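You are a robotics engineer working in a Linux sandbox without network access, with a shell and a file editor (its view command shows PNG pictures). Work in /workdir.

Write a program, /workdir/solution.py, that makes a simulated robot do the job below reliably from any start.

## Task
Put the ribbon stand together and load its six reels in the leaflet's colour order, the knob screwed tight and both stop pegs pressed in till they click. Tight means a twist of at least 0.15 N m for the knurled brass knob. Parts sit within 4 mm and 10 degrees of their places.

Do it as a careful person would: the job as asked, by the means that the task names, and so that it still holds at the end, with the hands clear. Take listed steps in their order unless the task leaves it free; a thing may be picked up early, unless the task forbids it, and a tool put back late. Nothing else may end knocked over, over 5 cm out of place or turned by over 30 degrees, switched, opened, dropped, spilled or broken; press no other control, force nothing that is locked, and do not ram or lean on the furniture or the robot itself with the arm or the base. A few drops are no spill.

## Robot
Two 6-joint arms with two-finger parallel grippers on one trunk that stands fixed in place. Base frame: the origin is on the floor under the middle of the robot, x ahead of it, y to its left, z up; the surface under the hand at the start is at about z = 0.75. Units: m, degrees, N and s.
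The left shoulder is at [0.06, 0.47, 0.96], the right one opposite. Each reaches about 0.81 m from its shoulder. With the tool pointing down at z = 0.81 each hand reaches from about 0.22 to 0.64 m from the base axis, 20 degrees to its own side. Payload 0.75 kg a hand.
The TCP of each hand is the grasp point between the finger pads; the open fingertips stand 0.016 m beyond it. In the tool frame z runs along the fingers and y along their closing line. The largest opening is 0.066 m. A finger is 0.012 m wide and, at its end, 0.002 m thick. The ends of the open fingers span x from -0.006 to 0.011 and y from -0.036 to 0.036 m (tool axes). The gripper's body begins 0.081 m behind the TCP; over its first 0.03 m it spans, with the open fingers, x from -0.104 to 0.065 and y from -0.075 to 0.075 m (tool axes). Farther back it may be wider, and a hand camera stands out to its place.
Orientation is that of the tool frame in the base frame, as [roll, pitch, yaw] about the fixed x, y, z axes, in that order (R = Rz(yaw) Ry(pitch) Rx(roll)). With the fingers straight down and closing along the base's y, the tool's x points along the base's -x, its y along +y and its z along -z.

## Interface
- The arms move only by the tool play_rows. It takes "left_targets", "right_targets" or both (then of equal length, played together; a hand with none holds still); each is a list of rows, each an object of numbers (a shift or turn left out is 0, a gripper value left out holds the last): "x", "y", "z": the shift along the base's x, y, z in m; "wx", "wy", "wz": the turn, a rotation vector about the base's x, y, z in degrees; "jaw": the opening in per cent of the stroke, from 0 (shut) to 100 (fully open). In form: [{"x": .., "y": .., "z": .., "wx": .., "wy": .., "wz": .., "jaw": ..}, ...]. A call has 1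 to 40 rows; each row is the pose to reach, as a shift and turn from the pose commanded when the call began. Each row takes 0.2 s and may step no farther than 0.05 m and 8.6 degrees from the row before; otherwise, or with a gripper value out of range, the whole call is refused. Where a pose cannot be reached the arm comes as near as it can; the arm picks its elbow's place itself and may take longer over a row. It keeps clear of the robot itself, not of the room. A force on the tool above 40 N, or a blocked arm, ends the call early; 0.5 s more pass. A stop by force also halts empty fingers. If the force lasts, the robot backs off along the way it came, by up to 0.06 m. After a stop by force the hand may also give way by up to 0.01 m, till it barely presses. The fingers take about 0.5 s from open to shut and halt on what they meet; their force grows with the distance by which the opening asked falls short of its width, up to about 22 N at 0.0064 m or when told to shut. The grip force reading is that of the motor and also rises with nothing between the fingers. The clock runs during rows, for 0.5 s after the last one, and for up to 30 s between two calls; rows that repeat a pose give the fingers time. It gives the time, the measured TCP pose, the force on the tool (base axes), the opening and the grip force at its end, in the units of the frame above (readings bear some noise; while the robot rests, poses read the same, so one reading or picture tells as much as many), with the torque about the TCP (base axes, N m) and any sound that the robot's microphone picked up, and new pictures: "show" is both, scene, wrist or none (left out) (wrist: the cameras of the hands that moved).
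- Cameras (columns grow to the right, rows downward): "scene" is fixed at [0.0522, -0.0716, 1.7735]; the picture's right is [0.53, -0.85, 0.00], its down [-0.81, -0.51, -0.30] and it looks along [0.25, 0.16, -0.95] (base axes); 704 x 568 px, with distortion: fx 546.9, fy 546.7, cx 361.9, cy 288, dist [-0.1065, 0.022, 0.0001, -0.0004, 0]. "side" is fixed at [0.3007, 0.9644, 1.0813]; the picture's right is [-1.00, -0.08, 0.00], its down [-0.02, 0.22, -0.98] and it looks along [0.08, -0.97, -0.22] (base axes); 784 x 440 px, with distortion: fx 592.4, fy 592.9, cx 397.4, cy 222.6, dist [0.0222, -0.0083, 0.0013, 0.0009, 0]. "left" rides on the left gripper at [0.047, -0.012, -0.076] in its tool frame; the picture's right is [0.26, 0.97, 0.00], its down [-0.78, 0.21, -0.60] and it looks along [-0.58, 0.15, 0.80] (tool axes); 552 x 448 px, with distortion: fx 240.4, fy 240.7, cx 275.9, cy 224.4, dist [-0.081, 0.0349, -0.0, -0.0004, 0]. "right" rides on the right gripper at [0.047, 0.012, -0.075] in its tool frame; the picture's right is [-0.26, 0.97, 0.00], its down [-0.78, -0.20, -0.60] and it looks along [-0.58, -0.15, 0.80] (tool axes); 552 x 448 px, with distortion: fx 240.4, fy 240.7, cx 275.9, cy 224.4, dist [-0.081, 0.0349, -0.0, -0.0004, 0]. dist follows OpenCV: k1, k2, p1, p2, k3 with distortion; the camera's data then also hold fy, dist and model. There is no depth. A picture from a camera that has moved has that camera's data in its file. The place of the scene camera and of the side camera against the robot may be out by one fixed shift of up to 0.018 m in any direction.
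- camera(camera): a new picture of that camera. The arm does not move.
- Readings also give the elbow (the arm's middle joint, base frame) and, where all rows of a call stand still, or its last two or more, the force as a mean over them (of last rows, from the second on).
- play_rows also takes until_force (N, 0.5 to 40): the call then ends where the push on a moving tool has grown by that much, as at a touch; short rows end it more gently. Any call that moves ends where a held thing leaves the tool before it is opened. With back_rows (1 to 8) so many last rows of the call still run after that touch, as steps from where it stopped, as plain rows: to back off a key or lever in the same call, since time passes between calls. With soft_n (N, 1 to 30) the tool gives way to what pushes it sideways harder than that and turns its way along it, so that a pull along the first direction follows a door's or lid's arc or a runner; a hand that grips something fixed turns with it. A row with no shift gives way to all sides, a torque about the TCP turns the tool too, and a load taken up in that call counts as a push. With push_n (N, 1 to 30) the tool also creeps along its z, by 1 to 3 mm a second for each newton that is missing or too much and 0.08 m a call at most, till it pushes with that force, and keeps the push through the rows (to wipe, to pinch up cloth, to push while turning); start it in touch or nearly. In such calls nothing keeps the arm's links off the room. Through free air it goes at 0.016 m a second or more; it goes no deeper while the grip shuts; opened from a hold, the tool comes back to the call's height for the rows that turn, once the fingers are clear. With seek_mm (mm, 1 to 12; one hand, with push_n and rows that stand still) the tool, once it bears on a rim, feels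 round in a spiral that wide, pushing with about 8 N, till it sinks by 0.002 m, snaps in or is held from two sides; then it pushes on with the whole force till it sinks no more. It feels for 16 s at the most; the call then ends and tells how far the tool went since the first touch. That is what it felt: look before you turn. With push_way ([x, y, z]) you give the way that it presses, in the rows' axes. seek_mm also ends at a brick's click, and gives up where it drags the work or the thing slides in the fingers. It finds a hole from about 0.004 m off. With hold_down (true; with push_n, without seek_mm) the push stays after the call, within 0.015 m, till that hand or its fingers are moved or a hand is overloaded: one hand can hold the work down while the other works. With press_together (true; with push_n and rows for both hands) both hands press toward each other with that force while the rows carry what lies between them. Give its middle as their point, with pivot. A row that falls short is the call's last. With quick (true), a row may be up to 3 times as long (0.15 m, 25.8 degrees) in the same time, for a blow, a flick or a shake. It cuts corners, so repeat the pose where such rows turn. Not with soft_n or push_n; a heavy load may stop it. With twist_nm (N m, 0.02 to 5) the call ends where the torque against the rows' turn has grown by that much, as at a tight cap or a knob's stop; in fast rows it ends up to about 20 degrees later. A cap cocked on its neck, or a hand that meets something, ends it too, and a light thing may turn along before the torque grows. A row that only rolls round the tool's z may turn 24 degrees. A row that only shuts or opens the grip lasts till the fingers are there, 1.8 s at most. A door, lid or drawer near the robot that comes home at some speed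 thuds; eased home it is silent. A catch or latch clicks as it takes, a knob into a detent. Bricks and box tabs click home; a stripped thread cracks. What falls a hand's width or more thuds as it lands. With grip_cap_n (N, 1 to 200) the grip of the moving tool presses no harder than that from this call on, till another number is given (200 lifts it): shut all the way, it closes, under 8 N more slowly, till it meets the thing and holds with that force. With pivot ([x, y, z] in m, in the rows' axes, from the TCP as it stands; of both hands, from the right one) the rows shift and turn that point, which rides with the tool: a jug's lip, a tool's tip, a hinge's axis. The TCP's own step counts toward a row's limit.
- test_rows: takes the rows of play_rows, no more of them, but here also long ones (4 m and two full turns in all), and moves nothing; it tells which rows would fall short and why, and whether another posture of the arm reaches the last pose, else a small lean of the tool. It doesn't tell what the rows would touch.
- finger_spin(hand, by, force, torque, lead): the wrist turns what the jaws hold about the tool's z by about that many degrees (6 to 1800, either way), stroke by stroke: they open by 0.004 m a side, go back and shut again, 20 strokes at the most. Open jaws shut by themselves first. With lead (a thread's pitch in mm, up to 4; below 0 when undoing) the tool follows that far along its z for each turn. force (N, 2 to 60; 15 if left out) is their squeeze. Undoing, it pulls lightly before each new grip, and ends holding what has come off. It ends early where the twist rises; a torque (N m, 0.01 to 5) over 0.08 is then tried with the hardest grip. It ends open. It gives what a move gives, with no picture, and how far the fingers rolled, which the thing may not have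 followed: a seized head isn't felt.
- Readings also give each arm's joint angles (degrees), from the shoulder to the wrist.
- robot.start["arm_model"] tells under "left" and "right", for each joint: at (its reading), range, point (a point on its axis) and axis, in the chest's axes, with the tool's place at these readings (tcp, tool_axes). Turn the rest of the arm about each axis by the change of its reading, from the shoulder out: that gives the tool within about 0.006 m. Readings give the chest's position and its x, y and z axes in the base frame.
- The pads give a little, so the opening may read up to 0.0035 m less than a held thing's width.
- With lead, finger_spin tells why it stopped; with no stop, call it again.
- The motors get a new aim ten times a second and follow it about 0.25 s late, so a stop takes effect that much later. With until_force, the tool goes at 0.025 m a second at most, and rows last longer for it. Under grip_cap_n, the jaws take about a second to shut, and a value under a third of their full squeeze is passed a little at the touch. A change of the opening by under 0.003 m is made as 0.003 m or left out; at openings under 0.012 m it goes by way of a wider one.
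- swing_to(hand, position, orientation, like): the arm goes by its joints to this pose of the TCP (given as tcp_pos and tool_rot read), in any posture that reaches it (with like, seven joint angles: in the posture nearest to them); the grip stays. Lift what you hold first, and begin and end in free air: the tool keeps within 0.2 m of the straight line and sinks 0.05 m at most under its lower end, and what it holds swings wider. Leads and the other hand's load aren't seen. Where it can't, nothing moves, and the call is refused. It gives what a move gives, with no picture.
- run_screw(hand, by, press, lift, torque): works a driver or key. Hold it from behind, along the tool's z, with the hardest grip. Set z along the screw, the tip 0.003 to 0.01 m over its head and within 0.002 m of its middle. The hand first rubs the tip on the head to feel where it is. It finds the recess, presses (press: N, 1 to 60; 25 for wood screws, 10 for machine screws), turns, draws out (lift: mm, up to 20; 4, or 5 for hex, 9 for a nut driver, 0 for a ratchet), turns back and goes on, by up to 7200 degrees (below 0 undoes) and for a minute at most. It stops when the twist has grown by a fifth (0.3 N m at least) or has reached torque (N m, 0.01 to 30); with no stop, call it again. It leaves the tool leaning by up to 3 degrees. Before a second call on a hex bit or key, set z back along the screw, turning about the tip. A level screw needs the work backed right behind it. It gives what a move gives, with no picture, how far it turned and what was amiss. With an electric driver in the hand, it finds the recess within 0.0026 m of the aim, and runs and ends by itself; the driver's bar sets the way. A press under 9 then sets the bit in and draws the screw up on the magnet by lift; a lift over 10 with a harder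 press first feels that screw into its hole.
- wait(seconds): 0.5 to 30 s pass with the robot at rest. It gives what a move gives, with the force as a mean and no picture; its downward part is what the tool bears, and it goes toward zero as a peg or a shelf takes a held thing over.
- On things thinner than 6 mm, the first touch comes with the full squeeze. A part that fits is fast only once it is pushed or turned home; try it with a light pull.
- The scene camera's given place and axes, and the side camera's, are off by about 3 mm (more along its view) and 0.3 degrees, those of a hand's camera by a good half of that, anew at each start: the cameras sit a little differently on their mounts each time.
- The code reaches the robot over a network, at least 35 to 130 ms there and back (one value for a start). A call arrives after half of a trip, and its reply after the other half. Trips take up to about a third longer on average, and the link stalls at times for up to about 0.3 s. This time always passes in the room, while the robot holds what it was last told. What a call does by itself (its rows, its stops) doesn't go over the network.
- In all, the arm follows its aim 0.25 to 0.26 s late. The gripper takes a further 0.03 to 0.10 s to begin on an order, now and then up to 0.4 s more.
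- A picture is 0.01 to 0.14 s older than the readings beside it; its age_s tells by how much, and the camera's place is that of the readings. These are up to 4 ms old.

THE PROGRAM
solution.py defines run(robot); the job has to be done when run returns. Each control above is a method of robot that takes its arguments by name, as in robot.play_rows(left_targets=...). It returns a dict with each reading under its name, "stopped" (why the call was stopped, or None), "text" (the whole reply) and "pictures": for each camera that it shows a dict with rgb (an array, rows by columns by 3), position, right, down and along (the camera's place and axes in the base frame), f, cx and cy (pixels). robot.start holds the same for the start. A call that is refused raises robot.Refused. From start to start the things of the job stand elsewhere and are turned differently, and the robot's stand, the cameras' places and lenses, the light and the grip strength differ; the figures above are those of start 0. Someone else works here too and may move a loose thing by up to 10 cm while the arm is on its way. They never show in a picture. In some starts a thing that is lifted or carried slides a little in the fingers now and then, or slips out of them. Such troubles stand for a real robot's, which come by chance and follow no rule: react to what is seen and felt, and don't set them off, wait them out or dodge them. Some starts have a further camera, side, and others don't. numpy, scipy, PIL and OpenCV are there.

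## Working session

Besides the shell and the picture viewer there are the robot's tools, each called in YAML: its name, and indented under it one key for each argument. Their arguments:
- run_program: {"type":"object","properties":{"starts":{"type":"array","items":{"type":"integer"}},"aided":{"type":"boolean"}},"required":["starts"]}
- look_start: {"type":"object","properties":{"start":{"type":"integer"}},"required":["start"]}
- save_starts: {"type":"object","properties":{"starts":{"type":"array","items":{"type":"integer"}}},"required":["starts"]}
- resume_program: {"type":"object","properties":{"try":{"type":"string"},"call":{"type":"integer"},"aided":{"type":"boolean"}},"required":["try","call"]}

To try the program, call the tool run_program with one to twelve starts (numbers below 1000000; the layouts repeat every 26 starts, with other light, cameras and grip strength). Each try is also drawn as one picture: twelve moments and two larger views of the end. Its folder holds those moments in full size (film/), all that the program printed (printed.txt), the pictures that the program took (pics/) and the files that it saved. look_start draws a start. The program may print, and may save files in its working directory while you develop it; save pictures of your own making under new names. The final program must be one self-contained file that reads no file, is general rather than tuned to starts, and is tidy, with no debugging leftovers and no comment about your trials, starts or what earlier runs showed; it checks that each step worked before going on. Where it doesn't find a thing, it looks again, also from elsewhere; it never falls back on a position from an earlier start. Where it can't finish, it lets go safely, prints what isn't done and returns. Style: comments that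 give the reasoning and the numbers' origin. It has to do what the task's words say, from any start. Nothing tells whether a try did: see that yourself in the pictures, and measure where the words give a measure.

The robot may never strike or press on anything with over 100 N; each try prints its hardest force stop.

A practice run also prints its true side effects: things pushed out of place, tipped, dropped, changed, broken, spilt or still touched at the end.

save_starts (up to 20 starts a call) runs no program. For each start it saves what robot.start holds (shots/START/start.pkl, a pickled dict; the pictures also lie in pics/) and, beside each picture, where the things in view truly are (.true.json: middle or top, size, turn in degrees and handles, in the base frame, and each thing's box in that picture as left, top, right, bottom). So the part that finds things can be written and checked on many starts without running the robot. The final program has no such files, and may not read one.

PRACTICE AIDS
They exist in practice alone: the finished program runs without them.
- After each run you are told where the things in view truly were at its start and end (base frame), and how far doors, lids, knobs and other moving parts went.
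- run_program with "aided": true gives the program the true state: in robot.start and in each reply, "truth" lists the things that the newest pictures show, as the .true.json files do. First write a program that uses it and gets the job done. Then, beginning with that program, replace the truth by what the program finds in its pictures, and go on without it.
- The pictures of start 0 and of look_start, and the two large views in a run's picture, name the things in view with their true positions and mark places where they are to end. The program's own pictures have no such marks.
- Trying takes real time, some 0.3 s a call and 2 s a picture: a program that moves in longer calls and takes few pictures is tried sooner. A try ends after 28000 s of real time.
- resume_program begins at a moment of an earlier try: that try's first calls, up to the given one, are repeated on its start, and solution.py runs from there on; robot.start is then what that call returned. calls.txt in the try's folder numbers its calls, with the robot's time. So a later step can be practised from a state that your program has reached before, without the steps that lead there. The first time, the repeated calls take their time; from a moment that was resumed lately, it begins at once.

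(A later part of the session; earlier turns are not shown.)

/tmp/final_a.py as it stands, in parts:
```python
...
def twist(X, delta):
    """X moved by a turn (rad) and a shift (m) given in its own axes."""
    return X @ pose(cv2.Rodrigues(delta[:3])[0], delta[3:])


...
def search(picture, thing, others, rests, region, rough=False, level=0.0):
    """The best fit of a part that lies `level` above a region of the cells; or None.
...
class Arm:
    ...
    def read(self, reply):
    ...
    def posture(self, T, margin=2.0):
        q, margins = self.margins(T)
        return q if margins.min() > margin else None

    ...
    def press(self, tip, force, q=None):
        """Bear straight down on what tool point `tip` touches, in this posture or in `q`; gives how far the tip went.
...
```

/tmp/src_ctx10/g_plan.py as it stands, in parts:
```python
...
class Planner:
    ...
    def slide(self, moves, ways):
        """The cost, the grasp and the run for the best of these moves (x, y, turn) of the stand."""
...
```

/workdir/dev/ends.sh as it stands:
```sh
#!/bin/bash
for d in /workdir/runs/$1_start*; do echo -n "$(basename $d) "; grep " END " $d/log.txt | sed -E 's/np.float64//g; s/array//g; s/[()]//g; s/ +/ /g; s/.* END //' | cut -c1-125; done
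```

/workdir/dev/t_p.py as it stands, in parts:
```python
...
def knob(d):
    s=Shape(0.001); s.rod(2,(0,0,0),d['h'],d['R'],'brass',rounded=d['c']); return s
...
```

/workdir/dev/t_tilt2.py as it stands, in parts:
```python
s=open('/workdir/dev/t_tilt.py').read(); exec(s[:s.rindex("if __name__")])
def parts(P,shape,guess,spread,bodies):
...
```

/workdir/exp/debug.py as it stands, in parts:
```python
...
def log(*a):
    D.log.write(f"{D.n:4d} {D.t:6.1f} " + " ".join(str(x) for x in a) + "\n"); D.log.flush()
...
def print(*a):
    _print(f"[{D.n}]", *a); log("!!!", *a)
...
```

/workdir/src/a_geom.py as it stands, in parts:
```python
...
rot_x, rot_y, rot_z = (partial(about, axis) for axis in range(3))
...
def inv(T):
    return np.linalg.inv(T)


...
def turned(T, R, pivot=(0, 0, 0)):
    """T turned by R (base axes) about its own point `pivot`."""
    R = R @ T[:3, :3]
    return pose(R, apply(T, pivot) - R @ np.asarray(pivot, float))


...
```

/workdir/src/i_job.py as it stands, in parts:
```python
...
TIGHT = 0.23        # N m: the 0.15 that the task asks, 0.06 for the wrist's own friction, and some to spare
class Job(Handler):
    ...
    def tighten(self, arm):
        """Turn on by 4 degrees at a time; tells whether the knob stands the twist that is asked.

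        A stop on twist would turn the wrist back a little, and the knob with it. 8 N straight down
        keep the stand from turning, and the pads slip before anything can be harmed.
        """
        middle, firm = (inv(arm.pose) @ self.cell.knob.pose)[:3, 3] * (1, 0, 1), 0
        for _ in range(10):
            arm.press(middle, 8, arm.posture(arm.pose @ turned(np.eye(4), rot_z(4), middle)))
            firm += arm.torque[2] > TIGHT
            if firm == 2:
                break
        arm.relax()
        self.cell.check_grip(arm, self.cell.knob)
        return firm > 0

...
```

```bash
cd /workdir; dev/ends.sh 058; grep -n "STEP knob" runs/058_start309/log.txt; awk '/STEP knob/{f=1} /STEP green|STEP yellow/{f=0} f' runs/058_start309/log.txt | grep -E "regrip|wind|pressed|!!!|PICK|SLIDE" | cut -c1-190 | head -150
```

```text
058_start283 [-79.9, -54.7, -27.4, 27.3, 53.6, 81.9] [[-104.2, -0.3, 8. ], [104.1, 1.3, 8. ]] [ 0. 0. 139.] y-20 t0 [ 0.1 -1. 123. ] y179 
058_start284 [-80.5, -54.1, -28.6, 27.7, 54.1, 79.6] [[-103.8, 0.2, 9. ], [104.2, -1.1, 8. ]] [ 0. 0. 139.] y-48 t0 [ 0. 0. 123.] y-179 t0
058_start285 [-79.6, -54.1, -28.6, 27.7, 53.2, 80.8] [[104.1, 0.7, 8. ], [-104.1, -0.7, 8. ]] [ 0. 0. 139.] y-146 t0 [ -0.2 1. 123. ] y-1 
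058_start286 [-81.1, -54.0, -28.0, 28.1, 53.1, 80.1] [[104.1, -1.4, 8. ], [-104.1, 0.4, 8. ]] [ 0. 0. 139.] y-22 t0 [ -0.1 1. 123. ] y-179
058_start300 [-81.2, -54.1, -28.1, 28.1, 52.2, 79.2] [[-104.2, -0.3, 8. ], [103.3, -0.8, 8. ]] [ 0. 0. 139.] y138 t0 [ 0. 0. 123.] y0 t0
058_start309 [-80.2, -55.1, -27.1, 28.1, 54.1, 79.2] [[-104.2, -0.3, 8. ], [104.2, 0.3, 8. ]] [ 0. 0. 139.] y-79 t0 [ 0. 0. 123.] y179 t0
115: 105  210.8 === STEP knob cpu 50
384: 432  644.9 === STEP knob cpu 57
 107  215.5 PICK knob right tilt 0 cost 0.1 at [408.6 -66.8 758.3] final True
 134  266.8 PICK knob left tilt 0 cost 0.1 at [239.6   0.5 758.5] final True
 192  342.0   wind 5 q6 -163 tq 0.02 F [ 4.9 -3.9  7.9] w 0.0217 [497.3 153.8 895.8] h 145.5
 202  354.3   regrip stand [496.4 153.7 751.4] -90.6 knob in tool [ 3.8  0.8 15. ] TRUE [  0.   0. 145.] y-156 t0 [0.494, 0.153, 0.82] y-90 t0
 203  359.6   wind 5 q6 4 tq 0.02 F [-4.6  3.6 10.1] w 0.0217 [497.7 153.8 897.4] h 145.1
 204  364.8   wind 5 q6 -157 tq 0.02 F [ 6.3 -4.7  8.1] w 0.0217 [497.9 153.7 896. ] h 145.1
 213  376.3   regrip stand [496.8 153.7 751.2] -91.1 knob in tool [ 5.1  0.1 14.3] TRUE [  0.   0. 144.] y-118 t0 [0.495, 0.152, 0.82] y-91 t0
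 214  381.5   wind 5 q6 4 tq 0.01 F [-14.9  11.6   6.8] w 0.0215 [498.7 154.2 894.1] h 144.2
 215  386.8   wind 5 q6 -157 tq 0.05 F [ 3.7 -1.6  7.2] w 0.0215 [496.4 154.3 892.1] h 144.2
 224  398.3   regrip stand [496.6 154.  750.9] -91.4 knob in tool [ 3.9 -0.  14. ] TRUE [  0.   0. 143.] y-87 t0 [0.493, 0.153, 0.82] y-91 t0
 225  403.6   wind 5 q6 3 tq 0.06 F [-6.5  4.7  7.9] w 0.0215 [497.1 153.7 892.9] h 143.3
 226  408.8   wind 5 q6 -158 tq 0.06 F [-2.3  0.5  5.4] w 0.0215 [496.5 154.1 891.9] h 143.3
 235  420.1   regrip stand [495.8 153.9 751.6] -91.3 knob in tool [ 4.5  0.8 13.9] TRUE [  0.   0. 142.] y-57 t0 [0.493, 0.153, 0.82] y-91 t0
 236  425.4   wind 5 q6 3 tq 0.01 F [-13.9  10.9   7.9] w 0.0217 [497.2 154.  892.6] h 142.4
 237  430.6   wind 5 q6 -157 tq 0.06 F [ 6.7 -4.4  7.9] w 0.0215 [495.8 154.4 891. ] h 142.4
 246  442.0   regrip stand [495.9 154.3 751.4] -91.3 knob in tool [ 4.3  0.1 14.1] TRUE [  0.   0. 141.] y-28 t0 [0.493, 0.153, 0.82] y-91 t0
 247  447.2   wind 5 q6 3 tq 0.0 F [-3.8  4.2 10.1] w 0.022 [497.1 153.9 892.6] h 141.5
 248  452.5   wind 5 q6 -157 tq 0.07 F [ 6.2 -3.9  8.3] w 0.0217 [496.3 154.3 891.5] h 141.5
 257  464.3   regrip stand [495.9 154.4 751.5] -91.4 knob in tool [ 4.   0.3 14.4] TRUE [  0.   0. 141.] y5 t0 [0.493, 0.153, 0.82] y-91 t0
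 258  469.9   wind 5 q6 3 tq 0.03 F [-10.4   7.6   8.6] w 0.022 [496.7 154.4 890.9] h 140.6
 259  475.3   wind 5 q6 -158 tq 0.04 F [ 2.5 -1.   4.8] w 0.022 [496.9 154.3 889.4] h 140.6
 268  487.2   regrip stand [495.8 154.7 751.5] -91.2 knob in tool [ 3.9  0.4 14.3] TRUE [  0.   0. 140.] y39 t0 [0.493, 0.153, 0.82] y-91 t0
 270  492.4   wind 5 q6 78 tq 0.03 F [-5.1  3.   0.5] w 0.0215 [496.5 154.2 888.9] h 139.7
 277  500.2   regrip stand [496.5 153.5 751. ] -91.2 knob in tool [ 5.1  0.  13.8] TRUE [  0.   0. 139.] y-32 t0 [0.493, 0.153, 0.82] y-91 t0
 278  501.1   pressed 8 [ 0.1 -0.1 -1.9] F [ 7.2 -5.7 13.9] tq 0.13 w 22.0 0
 279  502.0   pressed 8 [ 0.5 -0.1 -2.8] F [ 8.7 -4.8 14.1] tq 0.1 w 22.0 0
 280  502.9   pressed 8 [ 0.4 -0.2 -3.9] F [-0.2  0.1  6. ] tq 0.21 w 22.0 0
 281  503.8   pressed 8 [ 0.3 -0.3 -4.7] F [ 6.9 -5.4 13.1] tq 0.07 w 22.0 0
 282  504.7   pressed 8 [ 0.3 -0.6 -5.7] F [ 7.7 -5.5 12.6] tq 0.04 w 22.0 0
 283  505.6   pressed 8 [ 0.3 -0.6 -6.8] F [ 7.4 -5.6 12.6] tq 0.05 w 22.0 0
 284  506.5   pressed 8 [ 0.3 -0.7 -7. ] F [ 8.7 -5.7 14.8] tq 0.09 w 22.0 0
 285  507.4   pressed 8 [ 0.4 -0.7 -7.1] F [ 6.8 -5.4 14.8] tq 0.11 w 22.0 0
 286  508.2   pressed 8 [ 0.6 -0.8 -7. ] F [ 8.3 -5.5 14.9] tq 0.07 w 21.7 0
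 287  509.1   pressed 8 [ 0.5 -1.  -7.9] F [ 7.8 -5.6 12.8] tq -0.01 w 21.7 0
 298  519.3   regrip stand [494.5 154.5 750.9] -91.4 knob in tool [ 4.9  1.  13.7] TRUE [  0.   0. 139.] y-43 t0 [0.492, 0.153, 0.82] y-91 t0
 300  521.4   wind 5 q6 157 tq 0.0 F [-4.1  3.   0.9] w 0.0217 [495.5 154.7 890.3] h 139.5
 307  528.1   regrip stand [494.4 155.2 751.2] -91.5 knob in tool [ 5.2  0.2 13.9] TRUE [  0.   0. 139.] y-43 t0 [0.492, 0.154, 0.82] y-91 t0
 308  529.0   pressed 8 [-0.3  0.2 -2. ] F [ 7.9 -5.1 14.8] tq 0.05 w 21.7 0
 309  529.9   pressed 8 [-0.3  0.1 -2.5] F [ 8.2 -5.9 14.7] tq 0.1 w 22.0 0
 310  530.8   pressed 8 [-0.4  0.2 -3.1] F [ 8.4 -5.8 12.8] tq 0.21 w 22.0 0
 311  531.7   pressed 8 [-0.2  0.  -4.2] F [ 6.9 -4.8 13. ] tq 0.11 w 22.0 0
 312  532.6   pressed 8 [-0.1  0.1 -5.1] F [ 7.1 -4.4 13.9] tq 0.1 w 22.0 0
 313  533.5   pressed 8 [-0.2 -0.  -6.1] F [ 5.8 -4.3 11.5] tq 0.12 w 22.0 0
 314  534.3   pressed 8 [-0.3  0.1 -6.6] F [ 6.9 -5.9 12.2] tq 0.02 w 22.0 0
 315  535.2   pressed 8 [-0.3  0.  -7.2] F [ 8.4 -4.9 13.9] tq 0.13 w 22.0 0
 316  536.1   pressed 8 [-0.3 -0.  -7.4] F [ 8.2 -5.4 14.7] tq 0.11 w 22.0 0
 317  537.0   pressed 8 [-0.5  0.  -8. ] F [ 7.7 -5.6 13.6] tq -0.01 w 22.0 0
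 327  546.2   regrip stand [493.3 155.8 750.7] -91.5 knob in tool [ 4.8  0.5 14. ] TRUE [  0.   0. 139.] y-46 t0 [0.491, 0.154, 0.82] y-91 t0
 329  548.4   wind 5 q6 153 tq 0.0 F [ 5.1 -2.5  0.8] w 0.0217 [494.2 155.6 890.5] h 139.5
 336  555.1   regrip stand [493.9 155.6 752.4] -91.8 knob in tool [ 5.1 -0.3 14.1] TRUE [  0.   0. 139.] y-46 t0 [0.491, 0.154, 0.82] y-91 t0
 337  556.0   pressed 8 [-0.1 -0.2 -1.8] F [ 6.1 -2.8 11.7] tq 0.02 w 22.0 0
 338  556.9   pressed 8 [-0.3 -0.3 -2.6] F [ 7.8 -5.3 11. ] tq 0.0 w 21.7 0
 339  557.9   pressed 8 [-0.3 -0.3 -3. ] F [ 2.  -2.3  9.4] tq 0.16 w 21.7 0
 340  558.8   pressed 8 [-0.4 -0.3 -3.8] F [ 2.6 -1.7 10. ] tq 0.25 w 21.7 0
 341  559.7   pressed 8 [-0.3 -0.3 -4.1] F [ 3.5 -3.3 11.2] tq 0.25 w 22.0 0
 348  566.4   regrip stand [492.7 156.6 752.4] -91.9 knob in tool [ 3.8  0.7 14. ] TRUE [  0.   0. 139.] y-47 t0 [0.49, 0.155, 0.82] y-91 t0
 349  567.3   pressed 8 [-0.4  0.4 -3. ] F [ 9.2 -6.4 13.4] tq -0.09 w 22.2 0
 350  568.2   pressed 8 [-0.5  0.4 -5.6] F [ 9.7 -6.8 13.1] tq 0.0 w 21.7 0
 351  569.1   pressed 8 [-0.9  0.3 -6. ] F [ 8.3 -6.  14.9] tq 0.15 w 21.7 0
 352  570.0   pressed 8 [-0.9  0.3 -6.7] F [ 8.  -6.3 15. ] tq 0.18 w 21.7 0
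 353  570.8   pressed 8 [-1.2  0.2 -7. ] F [ 5.9 -4.5 11.8] tq 0.18 w 21.7 0
 354  571.7   pressed 8 [-1.1  0.4 -8.5] F [ 9.5 -5.6 15. ] tq 0.08 w 22.0 0
 355  572.6   pressed 8 [-1.1  0.5 -8.6] F [ 6.  -4.1 14. ] tq 0.14 w 22.0 0
 356  573.5   pressed 8 [-1.1  0.5 -8.6] F [ 6.7 -4.2 14.2] tq 0.13 w 22.0 0
 357  574.4   pressed 8 [-1.1  0.4 -8.6] F [ 5.8 -3.9 14. ] tq 0.15 w 22.0 0
 358  575.2   pressed 8 [-1.1  0.6 -8.8] F [ 5.6 -2.8 13.4] tq 0.15 w 22.0 0
 368  584.3   regrip stand [492.4 156.8 750.8] -91.5 knob in tool [ 4.2  0.5 13.3] TRUE [  0.   0. 139.] y-58 t0 [0.49, 0.155, 0.82] y-91 t0
 370  586.3   wind 5 q6 161 tq -0.01 F [ 3.8 -2.3 -0.8] w 0.022 [492.3 157.  890.2] h 139.5
 377  593.0   regrip stand [492.  156.6 752.4] -92.6 knob in tool [ 4.   0.8 14. ] TRUE [  0.   0. 139.] y-58 t0 [0.489, 0.156, 0.82] y-92 t0
 378  593.9   pressed 8 [-0.7  0.6 -2.3] F [ 7.1 -5.7 13.9] tq 0.07 w 22.2 0
 379  594.8   pressed 8 [-0.8  0.4 -3.5] F [ 8.  -4.9 13.6] tq 0.06 w 22.2 0
 380  595.6   pressed 8 [-0.9  0.3 -5.3] F [ 9.4 -5.7 12.2] tq 0.05 w 22.0 0
 381  596.5   pressed 8 [-1.   0.5 -6.2] F [ 7.7 -5.  12.5] tq 0.04 w 22.0 0
 382  597.5   pressed 8 [-1.1  0.4 -6.6] F [ 3.7 -2.4 10.6] tq 0.03 w 21.7 0
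 383  598.4   pressed 8 [-1.3  0.3 -7.2] F [ 3.9 -2.7 11.5] tq 0.08 w 21.7 0
 384  599.3   pressed 8 [-1.5  0.4 -7.5] F [ 8.3 -6.3 15. ] tq 0.11 w 21.7 0
 385  600.2   pressed 8 [-1.5  0.4 -8. ] F [ 7.1 -5.7 14.5] tq 0.16 w 21.7 0
 386  601.0   pressed 8 [-1.6  0.8 -8.8] F [ 7.  -5.4 14.9] tq 0.16 w 21.7 0
 387  601.9   pressed 8 [-1.6  0.8 -8.7] F [ 6.9 -5.6 14.1] tq 0.13 w 21.7 0
 397  611.2   regrip stand [492.3 156.9 751.6] -92.6 knob in tool [ 3.8  0.1 13.5] TRUE [  0.  -0. 139.] y-62 t0 [0.49, 0.156, 0.82] y-92 t0
 399  613.1   wind 5 q6 164 tq 0.03 F [ 8.9 -6.4  6.5] w 0.0217 [492.6 156.9 891. ] h 139.5
 406  619.7   regrip stand [492.1 157.1 751.6] -92.5 knob in tool [ 4.1  0.5 14.1] TRUE [  0.  -0. 139.] y-62 t0 [0.49, 0.156, 0.82] y-92 t0
 407  620.6   pressed 8 [-0.3  0.3 -3.5] F [ 9.2 -6.6 14.2] tq 0.11 w 22.2 0
 408  621.5   pressed 8 [-0.4  0.4 -6.1] F [ 9.4 -6.2 14.1] tq 0.05 w 22.2 0
 409  622.4   pressed 8 [-0.7  0.3 -7.8] F [ 9.  -5.6 14. ] tq 0.08 w 22.0 0
 410  623.3   pressed 8 [-0.7  0.4 -7.8] F [ 6.4 -4.5 13. ] tq 0.18 w 22.0 0
 411  624.2   pressed 8 [-0.5  0.6 -7.9] F [ 8.4 -5.7 14.8] tq 0.17 w 22.0 0
 412  625.1   pressed 8 [-0.3  0.3 -7.9] F [ 5.8 -4.3 13.2] tq 0.23 w 22.0 0
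 413  626.0   pressed 8 [ 0.   0.4 -8. ] F [ 6.5 -6.  13.6] tq 0.17 w 22.0 0
 414  626.9   pressed 8 [ 0.3  0.4 -8. ] F [ 4.6 -3.5 11.6] tq 0.12 w 22.0 0
 415  627.8   pressed 8 [ 0.6  0.4 -7.8] F [ 6.4 -4.8 13.8] tq 0.13 w 22.0 0
 416  628.7   pressed 8 [ 1.   0.5 -7.9] F [ 6.7 -5.2 14.1] tq 0.19 w 21.7 0
 426  637.8   regrip stand [491.9 157.1 750.9] -92.5 knob in tool [ 4.6  0.6 13.7] TRUE [  0.  -0. 139.] y-70 t0 [0.49, 0.156, 0.82] y-92 t0
 428  639.8   wind 5 q6 159 tq 0.04 F [-3.3  2.2 -0.3] w 0.0217 [492.7 157.1 890.6] h 139.5
 429  640.7 !!! knob: the knob does not come tight
 447  665.9   regrip stand [492.2 157.3 751.5] -92.6 knob in tool [ 4.1  0.5 13.9] TRUE [  0.  -0. 139.] y-70 t0 [0.49, 0.156, 0.82] y-92 t0
 449  667.8   wind 5 q6 160 tq -0.03 F [ 5.5 -4.4  2.5] w 0.0217 [492.6 157.7 891.5] h 139.5
 456  674.9   regrip stand [492.  157.4 751.4] -92.4 knob in tool [ 5.4  0.5 13.9] TRUE [  0.  -0. 139.] y-70 t0 [0.49, 0.156, 0.82] y-92 t0
 457  675.8   pressed 8 [-0.4  0.4 -1.5] F [ 2.2 -2.   9. ] tq 0.13 w 21.7 0
 458  676.8   pressed 8 [-0.5  0.3 -1.8] F [ 2.5 -1.8  9.7] tq 0.2 w 21.7 0
 459  677.7   pressed 8 [-0.8  0.4 -1.9] F [ 2.7 -2.7 10.7] tq 0.25 w 21.7 0
 460  678.6   pressed 8 [-0.7  0.4 -2.3] F [ 2.8 -2.4  9.4] tq 0.21 w 22.0 0
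 461  679.5   pressed 8 [-0.6  0.7 -2.7] F [ 2.1 -2.   9.2] tq 0.19 w 22.0 0
 462  680.3   pressed 8 [-0.7  0.6 -3. ] F [ 3.  -1.5  8.6] tq 0.14 w 22.2 0
 463  681.2   pressed 8 [-1.   0.5 -3.6] F [ 2.9 -1.8  8. ] tq 0.12 w 22.0 0
 464  682.1   pressed 8 [-1.1  0.5 -3.9] F [ 3.1 -2.3  8.5] tq 0.13 w 22.0 0
 465  683.0   pressed 8 [-1.3  0.5 -4.2] F [ 3.  -2.2  8.3] tq 0.11 w 22.0 0
 466  683.9   pressed 8 [-1.5  0.6 -4.5] F [ 3.1 -1.7  8.6] tq 0.12 w 21.7 0
 473  691.0   regrip stand [491.1 157.3 750.9] -92.3 knob in tool [ 4.   1.4 13.8] TRUE [  0.  -0. 139.] y-70 t0 [0.49, 0.156, 0.82] y-92 t0
 474  692.0   pressed 8 [-1.2  1.2 -1.8] F [ 7.2 -4.3 14.4] tq 0.08 w 22.0 0
 475  692.8   pressed 8 [-1.4  1.4 -2.6] F [ 7.3 -5.1 13.5] tq 0.11 w 22.0 0
 476  693.8   pressed 8 [-1.3  1.4 -4.3] F [10.  -6.7 13.1] tq 0.07 w 21.7 0
 477  694.7   pressed 8 [-1.5  1.3 -5. ] F [ 7.7 -5.1 13.3] tq 0.12 w 22.0 0
 478  695.5   pressed 8 [-1.6  1.2 -6.7] F [ 7.7 -6.2 13.6] tq 0.06 w 22.0 0
 479  696.4   pressed 8 [-1.7  1.3 -6.9] F [ 9.1 -6.1 15.6] tq 0.17 w 22.0 0
 480  697.3   pressed 8 [-1.8  1.3 -6.9] F [ 4.8 -4.2 11.5] tq 0.22 w 22.0 0
 481  698.2   pressed 8 [-1.6  1.5 -6.9] F [ 5.6 -3.8 11.9] tq 0.17 w 22.0 0
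 482  699.1   pressed 8 [-1.7  1.5 -6.9] F [ 0.9 -0.8  8.6] tq 0.25 w 22.0 0
 483  700.0   pressed 8 [-1.9  1.6 -7.3] F [ 6.8 -4.3 14.3] tq 0.13 w 22.0 0
```

```bash
cd /workdir; cat > dev/knoblog.py <<'E'
import sys,re,glob
for d in sorted(sum([glob.glob(f"runs/{a}*") for a in sys.argv[1:]],[])):
    try: L=open(d+"/log.txt").read().split("\n")
    except: continue
    on=False; out=[]; cur=None; hand=""
    for l in L:
        if "=== STEP" in l: on="STEP knob" in l
        if not on: continue
        m=re.search(r"PICK knob (\w+)",l)
        if m: hand=m.group(1)
        m=re.search(r"regrip .*TRUE \[.*?\] y(-?\d+) t\d+ \[.*?\] y(-?\d+)",l)
        if m: cur=[int(m.group(1)),int(m.group(2)),[],[],None]; out.append(cur)
        m=re.search(r"pressed 8 \[\s*(\S+)\s+(\S+)\s+(\S+)\s*\].*tq (\S+)",l)
        if m and cur: cur[2].append(float(m.group(4))); cur[3].append(float(m.group(3)))
        m=re.search(r"wind 5 q6 (-?\d+)",l)
        if m and cur: cur[4]=int(m.group(1))
    k=next((i for i,c in enumerate(out) if c[2]),None)
    if k is None: continue
    end=[l for l in L if " END " in l]
    e=re.search(r"139\.\] y(-?\d+)",end[0]).group(1) if end and re.search(r"139\.\] y(-?\d+)",end[0]) else "?"
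    print(d[5:],hand,"; ".join(f"y{c[0]}/{c[1]} "+(f"n{len(c[2])} max{max(c[2]):.2f} dz{c[3][-1]-c[3][0]:.1f}" if c[2] else f"W{c[4]}") for c in out[k:])[:330],"END",e)
E
python3 dev/knoblog.py 058 057 053 054 055; grep -m3 -n "grasp_force\|grasp" runs/058_start309/calls.txt | cut -c1-200; head -5 runs/058_start309/calls.txt | cut -c1-300
```

```text
053_start208 left y-34/90 n2 max0.29 dz-0.2; y-38/90 n2 max0.29 dz-0.3 END -38
053_start209 left y-9/-97 n6 max0.27 dz-1.4; y-14/-97 n7 max0.34 dz-2.0 END -16
053_start211 left y-50/96 n3 max0.28 dz-0.2; y-57/96 n4 max0.36 dz-0.7 END -58
053_start213 left y-162/-86 n2 max0.27 dz-0.2; y-164/-87 n2 max0.31 dz-0.2 END -166
053_start215 left y-132/-74 n5 max0.31 dz-0.2; y-138/-74 n5 max0.28 dz-0.8 END -139
053_start218 left y-42/76 n10 max0.31 dz-1.8; y-46/76 n2 max0.32 dz-0.1 END -49
053_start220 left y-159/99 n6 max0.27 dz-1.0; y-160/99 n7 max0.26 dz-1.9 END -162
053_start222 left y142/-93 n2 max0.35 dz-0.1; y137/-93 n2 max0.41 dz-0.2 END 136
053_start226 left y109/-94 n3 max0.28 dz-0.3; y107/-94 n4 max0.26 dz-0.6 END 105
053_start231 left y-8/-96 n10 max0.23 dz-4.8; y-16/-96 W159; y-18/-96 n4 max0.28 dz-0.8; y-19/-96 n5 max0.31 dz-0.8 END -19
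053_start232 left y9/65 n10 max0.10 dz0.0; y-27/65 W-156; y6/65 W-157; y38/65 W61; y-48/65 n6 max0.27 dz-0.8; y-49/65 n7 max0.37 dz-1.1 END -50
053_start233 left y21/83 n3 max0.29 dz-0.2; y17/83 n4 max0.32 dz-1.6 END 17
055_start236 left y0/-87 n6 max0.28 dz-1.1; y-1/-87 n8 max0.31 dz-1.6 END -2
055_start238 left y-141/-87 n2 max0.34 dz0.0; y-146/-87 n2 max0.38 dz-0.1 END -148
055_start240 left y-47/91 n2 max0.37 dz0.1; y-51/91 n2 max0.32 dz-0.3 END -52
055_start242 left y-160/-92 n3 max0.31 dz-0.3; y-165/-91 n4 max0.36 dz-0.5 END -166
055_start243 left y-35/-90 n8 max0.29 dz-2.8; y-37/-90 n2 max0.32 dz-0.1 END -38
055_start245 left y-75/89 n4 max0.27 dz-1.1; y-78/89 n10 max0.25 dz-1.9 END -79
055_start247 left y-161/-100 n7 max0.36 dz-0.3; y-167/-100 n6 max0.30 dz-0.7 END -168
055_start249 right y-118/-98 n9 max0.25 dz-2.9; y-124/-98 n2 max0.36 dz0.0 END -127
055_start250 left y-123/80 n3 max0.26 dz-0.2; y-131/80 n4 max0.33 dz-0.6 END -133
055_start251 right y-129/-103 n4 max0.32 dz-0.4; y-134/-103 n5 max0.30 dz-0.9 END -137
055_start253 left y165/-91 n4 max0.25 dz-0.4; y162/-91 n4 max0.33 dz-0.4 END 160
055_start257 left y-32/-94 n4 max0.26 dz-0.5; y-40/-94 n2 max0.34 dz-0.1 END -44
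057_start309 left y-7/-93 n10 max0.24 dz-2.5; y-14/-93 n10 max0.24 dz-2.6 END -15
058_start283 left y-16/-96 n4 max0.29 dz-0.2; y-19/-96 n4 max0.35 dz-0.5 END -20
058_start284 left y-46/64 n6 max0.32 dz-0.7; y-47/64 n6 max0.35 dz-0.7 END -48
058_start285 left y-138/79 n8 max0.28 dz-2.0; y-144/79 n9 max0.32 dz-3.6 END -146
058_start286 left y-15/89 n6 max0.27 dz-0.5; y-21/89 n2 max0.30 dz-0.1 END -22
058_start300 left y146/-93 n10 max0.25 dz-2.1; y141/-93 n2 max0.32 dz-0.1 END 138
058_start309 left y-32/-91 n10 max0.21 dz-6.0; y-43/-91 W157; y-43/-91 n10 max0.21 dz-6.0; y-46/-91 W153; y-46/-91 n5 max0.25 dz-2.3; y-47/-91 n10 max0.18 dz-5.8; y-58/-91 W161; y-58/-92 n10 max0.16 dz-6.4; y-62/-92 W164; y-62/-92 n10 max0.23 dz-4.4; y-70/-92 W159; y-70/-92 W160; y-70/-92 n10 max0.25 dz-3.0; y-70/-92 n10 max0.25 dz-5.5 END -79
1 4.2 s play_rows
2 8.3 s play_rows
3 8.4 s camera
4 19.4 s play_rows
5 19.6 s camera
```

```bash
cd /workdir; cat src/e_arm.py
```

```text
# ---------------------------------------------------------------------------
# Keeping clear: the arm as balls among the things' shapes.
# ---------------------------------------------------------------------------
class Trouble(Exception):
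    """A step did not work; the caller may look again and retry."""


class Refusal(Trouble):
    """The robot would not take a call; nothing has moved."""


class Obstacles:
    """Things to keep clear of, and a map of how far each cell of the table lies from unknown clutter."""

    def __init__(self, things, clutter):
        self.bodies, self.clutter = [(thing.shape, thing.pose) for thing in things], clutter

    def clearance(self, centres, radii):
        """The room round each ball, counted up to 5 cm."""
        points, radii = centres.reshape(-1, 3), np.broadcast_to(radii, centres.shape[:-1]).ravel()
        room = np.full(len(points), 0.05)
        for shape, T in self.bodies:
            near = np.flatnonzero(np.linalg.norm(points - T[:3, 3], axis=1) < shape.size + 0.05 + radii)
            room[near] = np.minimum(room[near], shape.distance(apply(inv(T), points[near])) - radii[near])
        return room.reshape(centres.shape[:-1])

    def crowding(self, centres, radii):
        """How deep each ball is in the clutter, if that is 5 cm high."""
        above = np.maximum(centres[..., 2] - TABLE - 0.05, 0)
        return np.maximum(radii + 0.005 - np.hypot(self.clutter[cell_of(centres)], above), 0)


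# The robot's own platform juts out 2 cm above the table's near edge.
PLATFORM_EDGE = 0.181
PLATFORM = Kind(Shape().box((-0.2, -0.6, 0.77), (PLATFORM_EDGE, 0.6, 0.836), "steel", edges=False))

FINGER_BALLS = np.array([(0.004, 0.002, 0.012, 0.004), (0.004, 0.003, 0.003, 0.007), (0.003, 0.006, -0.011, 0.011),
                         (0.009, 0.012, -0.028, 0.011), (-0.006, 0.012, -0.028, 0.011),
                         (0.016, 0.014, -0.052, 0.017), (-0.008, 0.014, -0.052, 0.017), (0.0, 0.014, -0.072, 0.02)])


def gripper_balls(hand, width):
    """Fingers, rail, body, wrist, the small camera (+x) and the big bracket (-x), in tool axes."""
    fingers = [np.column_stack([on_finger(FINGER_BALLS[:, :3], sign, width), FINGER_BALLS[:, 3]]) for sign in (-1, 1)]
    lens = -0.012 * SIDE[hand]
    body = [(0.0, y, -0.098, 0.021) for y in (-0.057, -0.028, 0.0, 0.028, 0.057)] + [
        (-0.005, -0.02, -0.125, 0.033), (-0.005, 0.02, -0.125, 0.033), (-0.005, 0, -0.16, 0.036), (0, 0, -0.2, 0.045),
        (0.052, lens, -0.082, 0.015), (0.033, lens, -0.088, 0.009), (-0.045, 0, -0.135, 0.018),
        (-0.087, -0.009, -0.116, 0.02), (-0.087, 0.009, -0.116, 0.02), (-0.07, 0, -0.135, 0.024)]
    return np.vstack(fingers + [body])


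def moved_balls(T, balls):
    """The centres of balls carried by one pose or many."""
    return balls[:, :3] @ np.swapaxes(T[..., :3, :3], -1, -2) + T[..., None, :3, 3]


# ---------------------------------------------------------------------------
# One arm. Its joints read true but for a fixed offset each, which the pictures reveal;
# all poses here are true ones.
# ---------------------------------------------------------------------------
STROKE = 0.066
GRIP = vec(0.004, 0.0, 0.012)     # the middle of the pads' ends, in tool axes
FOREARM_BALLS = np.array([(0.15, 0.047), (0.3, 0.04), (0.5, 0.025), (0.7, 0.03), (1.0, 0.045)])  # share, radius
STIFFNESS = vec(160, 223, 365, 60, 130, 60)     # N m a radian: the force readings against each joint's lag
OVER_ALL = TABLE + 0.165        # the loaded stand is 15 cm high
PARKED = vec(-20, -15, 100, 0, 85, 0)     # swung out to its own side, out of the scene camera's view of the parts


class Arm:
    def __init__(self, cell, hand, start):
        self.cell, self.hand = cell, hand
        self.offset = np.zeros(6)
        self.table = None       # the table's colour in this hand's camera
        self.way_out = None     # the pose in free air that the hand can go straight back to from its work
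        self.read(start)
        # `aim` is the posture last commanded; `bias` is how far the dead bands' edges lie off their usual place.
        self.bias = np.zeros((2, 6))
        self.aim = self.q + self.band(self.q).mean(0)
        self.given_mount = inv(forward(hand, self.q)[0]) @ Picture(start["pictures"][hand]).place
        self.mount = self.given_mount

    def read(self, reply):
        self.width = reply[self.hand + "_grip_width"]
        self.torque = np.array(reply[self.hand + "_wrist_torque"], float)
        self.q = np.delete(np.array(reply[self.hand + "_joint angles"], float), 2)
        turn = Rotation.from_euler("xyz", reply[self.hand + "_tool_rot"], degrees=True).as_matrix()
        # The angles read to 0.1 degree (1 mm at the hand), the pose to 0.1 mm: take the angles from it.
        q = inverse(self.hand, pose(turn, reply[self.hand + "_tcp_pos"]))
        if np.abs(q - self.q).max() < 3.0:
            self.q = q

    def tool(self, q=None):
        return forward(self.hand, (self.q if q is None else q) + self.offset)[0]

    @property
    def pose(self):
        return self.tool()

    def margins(self, T):
        """The readings at which the tool is at T, and how far each lies inside its range.

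        Under 15 degrees of wrist bend the robot might flip the wrist; a nearly straight elbow
        (at 11 degrees) can't be steered outward.
        """
        q = wrap(inverse(self.hand, T) - self.offset)
        low = np.maximum(JOINT_LOW, (-180, -180, 18 - self.offset[2], -180, 11, -180))
        return q, np.minimum(q - low, JOINT_HIGH - q)

    def posture(self, T, margin=2.0):
        q, margins = self.margins(T)
        return q if margins.min() > margin else None

    def balls(self, q, width, load=np.zeros((0, 4))):
        """Centres and radii: the fingers first, then the gripper, its load and the forearm."""
        T, elbow, wrist = forward(self.hand, q + self.offset)
        hand = np.vstack([gripper_balls(self.hand, width), load])
        forearm = wrist[..., None, :] + FOREARM_BALLS[:, :1] * (elbow - wrist)[..., None, :]
        return np.concatenate([moved_balls(T, hand), forearm], -2), np.concatenate([hand[:, 3], FOREARM_BALLS[:, 1]])

    def off_platform(self, q, width):
        """The room to the platform as the robot reckons it: without the offsets, and 6 mm short of it."""
        centres, radii = self.balls(q - self.offset, width)
        return (PLATFORM.shape.distance(centres) - radii).min(-1) - 0.006

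    def strain(self, runs, width, obstacles):
        """How awkward each run of tool poses is, from 0 up; infinite where it can't be done.

        A joint within 25 degrees of its end costs up to 2, and so does a gap of under 15 mm.
        """
        q, margins = self.margins(runs)
        # The last 10 degrees of the elbow give only 5 mm of reach; they are kept for corrections.
        margins = margins.min(-2) - (0, 0, 10, 0, 3, 0)
        cost = 2 * (np.maximum(1 - margins / 25, 0) ** 2).sum(-1)
        cost += 0.3 * ((q[..., 3::2] / (120, 180)) ** 2).sum(-1).max(-1)
        cost[(margins.min(-1) < 4) | (np.ptp(q, axis=-2).max(-1) > 90)] = np.inf
        able = np.isfinite(cost)
        centres, radii = self.balls(q[able], width)
        over_table = (centres[..., 2] - radii - TABLE)[..., 2 * len(FINGER_BALLS):]
        room = np.minimum(obstacles.clearance(centres, radii).min((1, 2)), over_table.min((1, 2)))
        room = np.minimum(room, self.off_platform(q[able], width).min(1))
        cost[able] += np.where(room > 0.001, 2 * np.maximum(1 - room / 0.015, 0) ** 2, np.inf)
        cost[able] += 300 * obstacles.crowding(centres, radii).max((1, 2))
        return cost

    def band(self, q):
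        """Command minus reading (degrees) at which each joint starts to turn down and up.

        The joints are springs with dry friction. At the shoulder, sag and friction grow
        with how far out the elbow and the wrist are. The figures are the joints' measured lags.
        """
        _, elbow, wrist = forward(self.hand, q)
        out_elbow, out_wrist = (norm((p - shoulder(self.hand))[:2]) for p in (elbow, wrist))
        return self.bias + np.array([(-0.14, -0.4 - 4.7 * out_wrist, -0.78, -0.18, -0.28, -0.2),
                                     (0.14, 0.15 - 2.4 * out_elbow, 0.18, 0.22, 0.20, 0.22)])

    def aims(self, postures):
        """The commands that lead the joints through these postures, each dead band taken up."""
        q, slack, commands = self.q.copy(), self.aim - self.q, []
        for goal in postures:
            low, high = self.band(goal)
            moves = np.abs(goal - q) > 0.1
            slack = np.clip(np.where(moves, np.where(goal > q, high, low), slack), low, high)
            q = np.where(moves, goal, q)
            commands.append(q + slack)
        return commands

    def play(self, commands, jaw=None, **options):
        """One call of rows through the commanded postures."""
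        start = forward(self.hand, self.aim)[0]
        rows = []
        for command in commands:
            T = forward(self.hand, command)[0]
            values = np.concatenate([T[:3, 3] - start[:3, 3], rotvec(T[:3, :3] @ start[:3, :3].T)])
            rows.append(dict(zip(("x", "y", "z", "wx", "wy", "wz"), map(float, values))))
            if jaw is not None:
                rows[-1]["jaw"] = float(np.clip(100 * jaw / STROKE, 0, 100))
        reply = self.cell.call("play_rows", **{self.hand + "_targets": rows}, **options)
        self.aim = commands[-1]
        if reply["stopped"]:
            self.relax()
        return reply

    def swing(self, command):
        """Command a posture outright. Rows leave each joint some 0.2 degrees off its aim, this 0.05."""
        T = forward(self.hand, command)[0]
        angles = Rotation.from_matrix(T[:3, :3]).as_euler("xyz", degrees=True)
        try:
            reply = self.cell.call("swing_to", hand=self.hand, position=T[:3, 3].tolist(),
                                   orientation=angles.tolist(), like=np.insert(command, 2, 0.0).tolist())
        except Refusal:
            return self.play([command] * 2)
        self.aim = command
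        if reply["stopped"]:
            self.aim = self.q + self.band(self.q).mean(0)
            raise Trouble(f"the {self.hand} arm was stopped: {reply['stopped']}")
        return reply

    def relax(self):
        """Command the present posture, so that the arm bears on nothing."""
        self.swing(self.q + self.band(self.q).mean(0))

    def follow(self, postures, jaw=None, rest=1, **options):
        """Go through the postures, a row each, and stand for `rest` more rows."""
        commands = []
        for command in self.aims(postures):
            last = commands[-1] if commands else self.aim
            distance, angle = gap(forward(self.hand, last)[0], forward(self.hand, command)[0])
            parts = int(max(distance / 0.045, angle / 8.0)) + 1
            commands += [last + (command - last) * (k + 1) / parts for k in range(parts)]
        commands += [commands[-1]] * rest
        # A row's turn is counted from the call's start, so no call may turn the tool half a turn.
        for first in range(0, len(commands), 21):
            reply = self.play(commands[first:first + 21], jaw, **options)
            if reply["stopped"]:
                raise Trouble(f"the {self.hand} arm was stopped: {reply['stopped']}")
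        return reply

    def line(self, A, B, step, margin=1.0):
        """Postures along the straight way from pose A to pose B, or None if it leaves the arm's range."""
        distance, angle = gap(A, B)
        count = int(max(distance / step, angle / 4.0)) + 1
        postures = [self.posture(between(A, B, (k + 1) / count), margin) for k in range(count)]
        if any(q is None for q in postures) or any(np.abs(a - b).max() > 60 for a, b in zip(postures, postures[1:])):
            return None
        return postures

    def glide(self, T, step=0.008, **options):
        """Go straight to T, `step` m a row."""
        postures = self.line(self.tool(), T, step)
        if postures is None or np.abs(postures[0] - self.q).max() > 60:
            raise Trouble(f"the {self.hand} arm can't go straight to its goal")
        return self.follow(postures, **options)

    def jacobian(self, q, tip):
        """How far tool point `tip` goes (m) and the tool turns (degrees) for a degree of each joint."""
        now, probes = self.tool(q), [self.tool(q + 0.01 * d) for d in np.eye(6)]
        return np.array([np.concatenate([apply(P, tip) - apply(now, tip), rotvec(P[:3, :3] @ now[:3, :3].T)])
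                         for P in probes]).T / 0.01

    def stroke(self, T, tip, way):
        """A joint step that takes tool point `tip` 4 mm along `way` and turns every joint by a sure amount.

        A joint that hardly turns may rest anywhere in its dead band, so the tool may tilt
        by a degree about the tip to give each joint something to do.
        """
        J = self.jacobian(self.posture(T, 0.0), tip)
        turns = np.random.default_rng(0).normal(0, 1, (400, 3))
        turns /= np.linalg.norm(turns, axis=1)[:, None]
        steps = np.linalg.solve(J, np.column_stack([np.tile(0.004 * way, (400, 1)), turns]).T).T
        return steps[np.argmax((np.abs(steps[:, :5]) / (0.15, 0.25, 0.3, 0.45, 0.35)).min(1))]

    def settle(self, T, tip=GRIP, way=-UP, within=0.0005, along=0.0015, tries=5):
        """Bring tool point `tip` to its place at pose T, to `within` across `way` and `along` along it.

        The arm backs off 5 mm and comes in along `way`. Friction then holds every joint back
        by the same amount each time (to 0.25 mm at the hand), so each miss corrects the next run.
        """
        if self.posture(T, 1.0) is None:
            raise Trouble(f"the {self.hand} arm can't reach its goal")
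        step = self.stroke(T, tip, way)
        if gap(self.tool(), T)[0] > 0.008 or gap(self.tool(), T)[1] > 4.0:
            self.glide(shifted(T, -0.005 * way), rest=0)
        for attempt in range(tries):
            q = self.posture(T, 0.0)
            low, high = self.band(q)
            self.swing(q - 1.3 * step + np.where(step > 0, low, high))
            self.swing(q + np.where(step > 0, high, low))
            self.bias[(step > 0).astype(int), np.arange(6)] += (0.9 if attempt == 0 else 0.6) * (q - self.q)
            self.bias = np.clip(self.bias, -1.5, 1.5)
            miss = apply(T, tip) - apply(self.tool(), tip)
            if norm(np.cross(miss, way)) < within and abs(miss @ way) < along:
                return True
        return False

    def feel(self, T, tip, depth, way=-UP):
        """Settle at T and go on in the same stroke by 2 mm steps; tells whether `tip` met something within `depth`."""
        self.settle(T, tip, way, within=0.0003)
        step, marks = self.stroke(T, tip, way) / 2, [apply(self.pose, tip) @ way]
        while marks[-1] < apply(T, tip) @ way + depth:
            self.swing(self.aim + step)
            marks.append(apply(self.pose, tip) @ way)
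            # A joint may stick for one step in free air, but not for two; these press with about 3 N.
            if len(marks) > 2 and marks[-1] - marks[-3] < 0.0014:
                return True
        return False

    def press(self, tip, force, q=None):
        """Bear straight down on what tool point `tip` touches, in this posture or in `q`; gives how far the tip went.

        Sent straight down, the springy arm would push sideways with 0.7 of its force and slide off.
        So each joint is wound up by its own share of the force, and by half of its friction.
        """
        q = self.q if q is None else q
        before, torques = apply(self.pose, tip), -force * np.degrees(self.jacobian(q, tip)[2])
        low, high = self.band(q)
        self.swing(q + np.degrees(torques / STIFFNESS) + (low + high) / 2 + np.tanh(torques) * (high - low) / 4)
        return apply(self.pose, tip) - before

    def set_jaw(self, width, rows=3, **options):
        return self.play([self.aim] * rows, jaw=width, **options)

    def roll(self, angle, step, **options):
        """Turn the last joint alone by `angle`, `step` degrees a row; a stop ends it."""
        count = math.ceil(abs(angle) / step)
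        commands = [self.aim + vec(0, 0, 0, 0, 0, angle * (k + 1) / count) for k in range(count)]
        for first in range(0, count, int(170 / step)):
            reply = self.play(commands[first:first + int(170 / step)], **options)
            if reply["stopped"]:
                break
        return reply

    def withdraw(self):
        way_out, self.way_out = self.way_out, None
        for share in (1.0, 0.6, 0.3) if way_out is not None else ():
            if self.line(self.pose, between(self.pose, way_out, share), 0.008):
                return self.glide(between(self.pose, way_out, share))

    def route(self, goal, obstacles, width, load):
        """Postures that lead to the goal posture with 15 mm of room, or as much as the two ends have."""
        def room(postures):
            centres, radii = self.balls(np.array(postures), width, load)
            least = np.minimum(obstacles.clearance(centres, radii), centres[..., 2] - radii - TABLE - 0.015).min(-1)
            return np.minimum(least, self.off_platform(np.array(postures), width))

        def clear(corners):
            postures = []
            for a, b in zip(corners, corners[1:]):
                count = int(max(np.abs(b - a)[:3].sum() / 2.0, np.abs(b - a)[3:].sum() / 6.0)) + 1
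                postures += [a + (b - a) * (k + 1) / count for k in range(count)]
            ramp = 0.001 * np.arange(len(postures))
            return np.all(room(postures) > np.minimum(np.minimum(ends[0] + ramp, ends[1] + ramp[::-1]), 0.015))

        def raised(q, lift):
            # Drawing the shoulder back lifts the hand; the wrist makes up for it.
            return np.clip(q + (0, -lift, 0, 0, lift * math.cos(math.radians(q[3])), 0),
                           np.maximum(JOINT_LOW + 5, (-180, -180, 25, -180, 15, -180)), JOINT_HIGH - 5)

        def ascent(q):
            """From q straight up till hand and load are over all things, or as far as there is room and reach."""
            centres, radii = self.balls(q, width, load)
            postures = [q]
            for lift in np.arange(0.025, OVER_ALL - (centres[:, 2] - radii).min() + 0.025, 0.025):
                higher = self.posture(shifted(self.tool(q), lift * UP))
                if higher is None or np.abs(higher - postures[-1]).max() > 30 or room([higher]) < min(room([q]), 0.015):
                    break
                postures.append(higher)
            return postures

        def options(start, end, chances):
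            straight = self.line(self.tool(start), self.tool(end), 0.02) if len(load) else None
            if straight and np.abs(straight[0] - start).max() < 30:
                yield straight[:-1]
            for a, b in ((0, 0), (8, 0), (0, 8), (8, 8), (16, 0), (0, 16), (16, 8), (8, 16), (16, 16), (25, 25)):
                yield [raised(start, a)] * (a > 0) + [raised(end, b)] * (b > 0)
            generator = np.random.default_rng(0)
            for _ in range(chances):
                yield [raised(q + generator.normal(0, 1, 6) * (10, 0, 12, 12, 12, 15), generator.uniform(5, 35))
                       for q in (start, end)]

        ends = room([self.q, goal]) - 0.002
        # Somebody may shift the stand meanwhile, so long ways lead over the top of it; but a part
        # that goes back to the table stays low, in case it slips.
        high = gap(self.tool(), self.tool(goal))[0] > 0.04 and not (len(load) and self.tool(goal)[2, 3] < TABLE + 0.1)
        for up, down, chances in [(ascent(self.q), ascent(goal)[::-1], 0)] * int(high) + [([self.q], [goal], 400)]:
            for vias in options(up[-1], down[0], chances):
                if clear(up + vias + down):
                    return up + vias + down
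        raise Trouble(f"the {self.hand} arm finds no free way")

    def travel(self, goal, obstacles, load, jaw=None):
        """Go to a posture round the obstacles, easing in at the end."""
        corners = self.route(goal, obstacles, max(self.width, jaw or 0.0), load)
        postures = []
        for a, b in zip(corners, corners[1:]):
            length = max(np.abs(b - a) / (5.0, 5.0, 7.0, 7.0, 8.0, 12.0))
            count = int(max(length, gap(self.tool(a), self.tool(b))[1] / 7.0)) + 1
            shares = (np.arange(count) + 1) / count
            if b is goal:
                shares = np.concatenate([shares[:-1], 1 - vec(0.4, 0.1, 0) / count])
            postures += [a + (b - a) * share for share in shares]
        self.bias *= 0.5
        self.follow(postures, jaw)
        if np.abs(self.q - goal).max() > 8.0:
            raise Trouble(f"the {self.hand} arm did not get where it was sent")

    def look(self):
        """A picture of the hand's camera, with its true place and the fingers masked."""
        picture = Picture(self.cell.call("camera", camera=self.hand)["pictures"][self.hand])
        picture.q, picture.opening = self.q, self.width
        return self.place(picture)

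    def place(self, picture):
        picture.place, picture.table = self.tool(picture.q) @ self.mount, self.table
        picture.hidden = finger_mask(picture, self.mount, picture.opening)
        return picture

    def find_mount(self, pictures):
        """Where the camera truly sits, from the open fingers' outline; it may be 8 mm out along its view."""
        outline, spread = finger_outline(self.width), vec(0.05, 0.05, 0.05, 0.003, 0.003, 0.005)
        # The lightest of all views has the fingers on a light ground; cutting off the dark tones
        # wipes out the edges between their own faces.
        lightest = np.max([picture.rgb for picture in pictures], axis=0)
        flat = pictures[0].showing(np.maximum(lightest, 0.5 * np.percentile(lightest, 75)))
        rough = max((fit_shape(flat, outline, inv(shifted(self.given_mount, (0, y, z))), spread, (10, 7, 4, 3),
                               prior=inv(self.given_mount))
                     for y in (-0.003, 0.0, 0.003) for z in (-0.005, 0.0, 0.005)), key=lambda fit: fit.share)
        fits = [fit_shape(picture.showing(picture.rgb), outline, rough.X, spread, (2, 2), prior=inv(self.given_mount))
                for picture in pictures]
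        places = [inv(fit.X)[:3, 3] for fit in fits if fit.share > 0.7]
        if places:
            self.mount = pose(self.given_mount[:3, :3], np.median(places, axis=0))
        return bool(places)
```

```bash
cd /workdir; cp -r src /tmp/src_before15; grep -c -i "crack" runs/05*/log.txt | grep -v ":0"; python3 - <<'E'
import sys
sys.path.insert(0,'/workdir/dev'); from sub import sub
sub('src/i_job.py','''        A stop on twist would turn the wrist back a little, and the knob with it. 8 N straight down
        keep the stand from turning, and the pads slip before anything can be harmed.
        """
        middle, firm = (inv(arm.pose) @ self.cell.knob.pose)[:3, 3] * (1, 0, 1), 0
        for _ in range(10):
            arm.press(middle, 8, arm.posture(arm.pose @ turned(np.eye(4), rot_z(4), middle)))
            firm += arm.torque[2] > TIGHT
            if firm == 2:
                break
''','''        A stop on twist would turn the wrist back a little, and the knob with it. 8 N straight down keep
        the stand from turning, but take from the pads' hold, so the push is eased when they slide.
        The pads slip round before anything can be harmed.
        """
        middle, firm, force, slid = (inv(arm.pose) @ self.cell.knob.pose)[:3, 3] * (1, 0, 1), 0, 8, 0.0
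        for _ in range(10):
            sunk = -arm.press(middle, force, arm.posture(arm.pose @ turned(np.eye(4), rot_z(4), middle)))[2]
            force, slid = max(force - 2 * (sunk > 0.0005), 2), slid + sunk
            # 6 mm farther down the fingertips would rub on the hub, which feigns a twist.
            if slid > 0.0045:
                break
            firm += arm.torque[2] > TIGHT
            if firm == 2:
                break
''')
E
dev/build.sh exp/debug.py; cat dev/prep.py; ls runs/058_start309/ov/state*
```

```text
2883 solution.py
import pickle,sys
run,call=sys.argv[1],int(sys.argv[2]); st=pickle.load(open(f'/workdir/runs/{run}/ov/state_{call:04d}.pkl','rb')); st['call']=call
for a in sys.argv[3:]: k,v=a.split('='); st[k]=int(v)
pickle.dump(st,open('/workdir/v/state.pkl','wb')); print('left',st['left'])
runs/058_start309/ov/state_0028.pkl
runs/058_start309/ov/state_0105.pkl
runs/058_start309/ov/state_0432.pkl
runs/058_start309/ov/state_0487.pkl
runs/058_start309/ov/state_0532.pkl
runs/058_start309/ov/state_0599.pkl
runs/058_start309/ov/state_0647.pkl
runs/058_start309/ov/state_0696.pkl
runs/058_start309/ov/state_0743.pkl
runs/058_start309/ov/state_0789.pkl
runs/058_start309/ov/state_0843.pkl
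runs/058_start309/ov/state_0917.pkl
```

```bash
cd /workdir; python3 dev/prep.py 058_start309 105 count=1
```

```text
left 10
```

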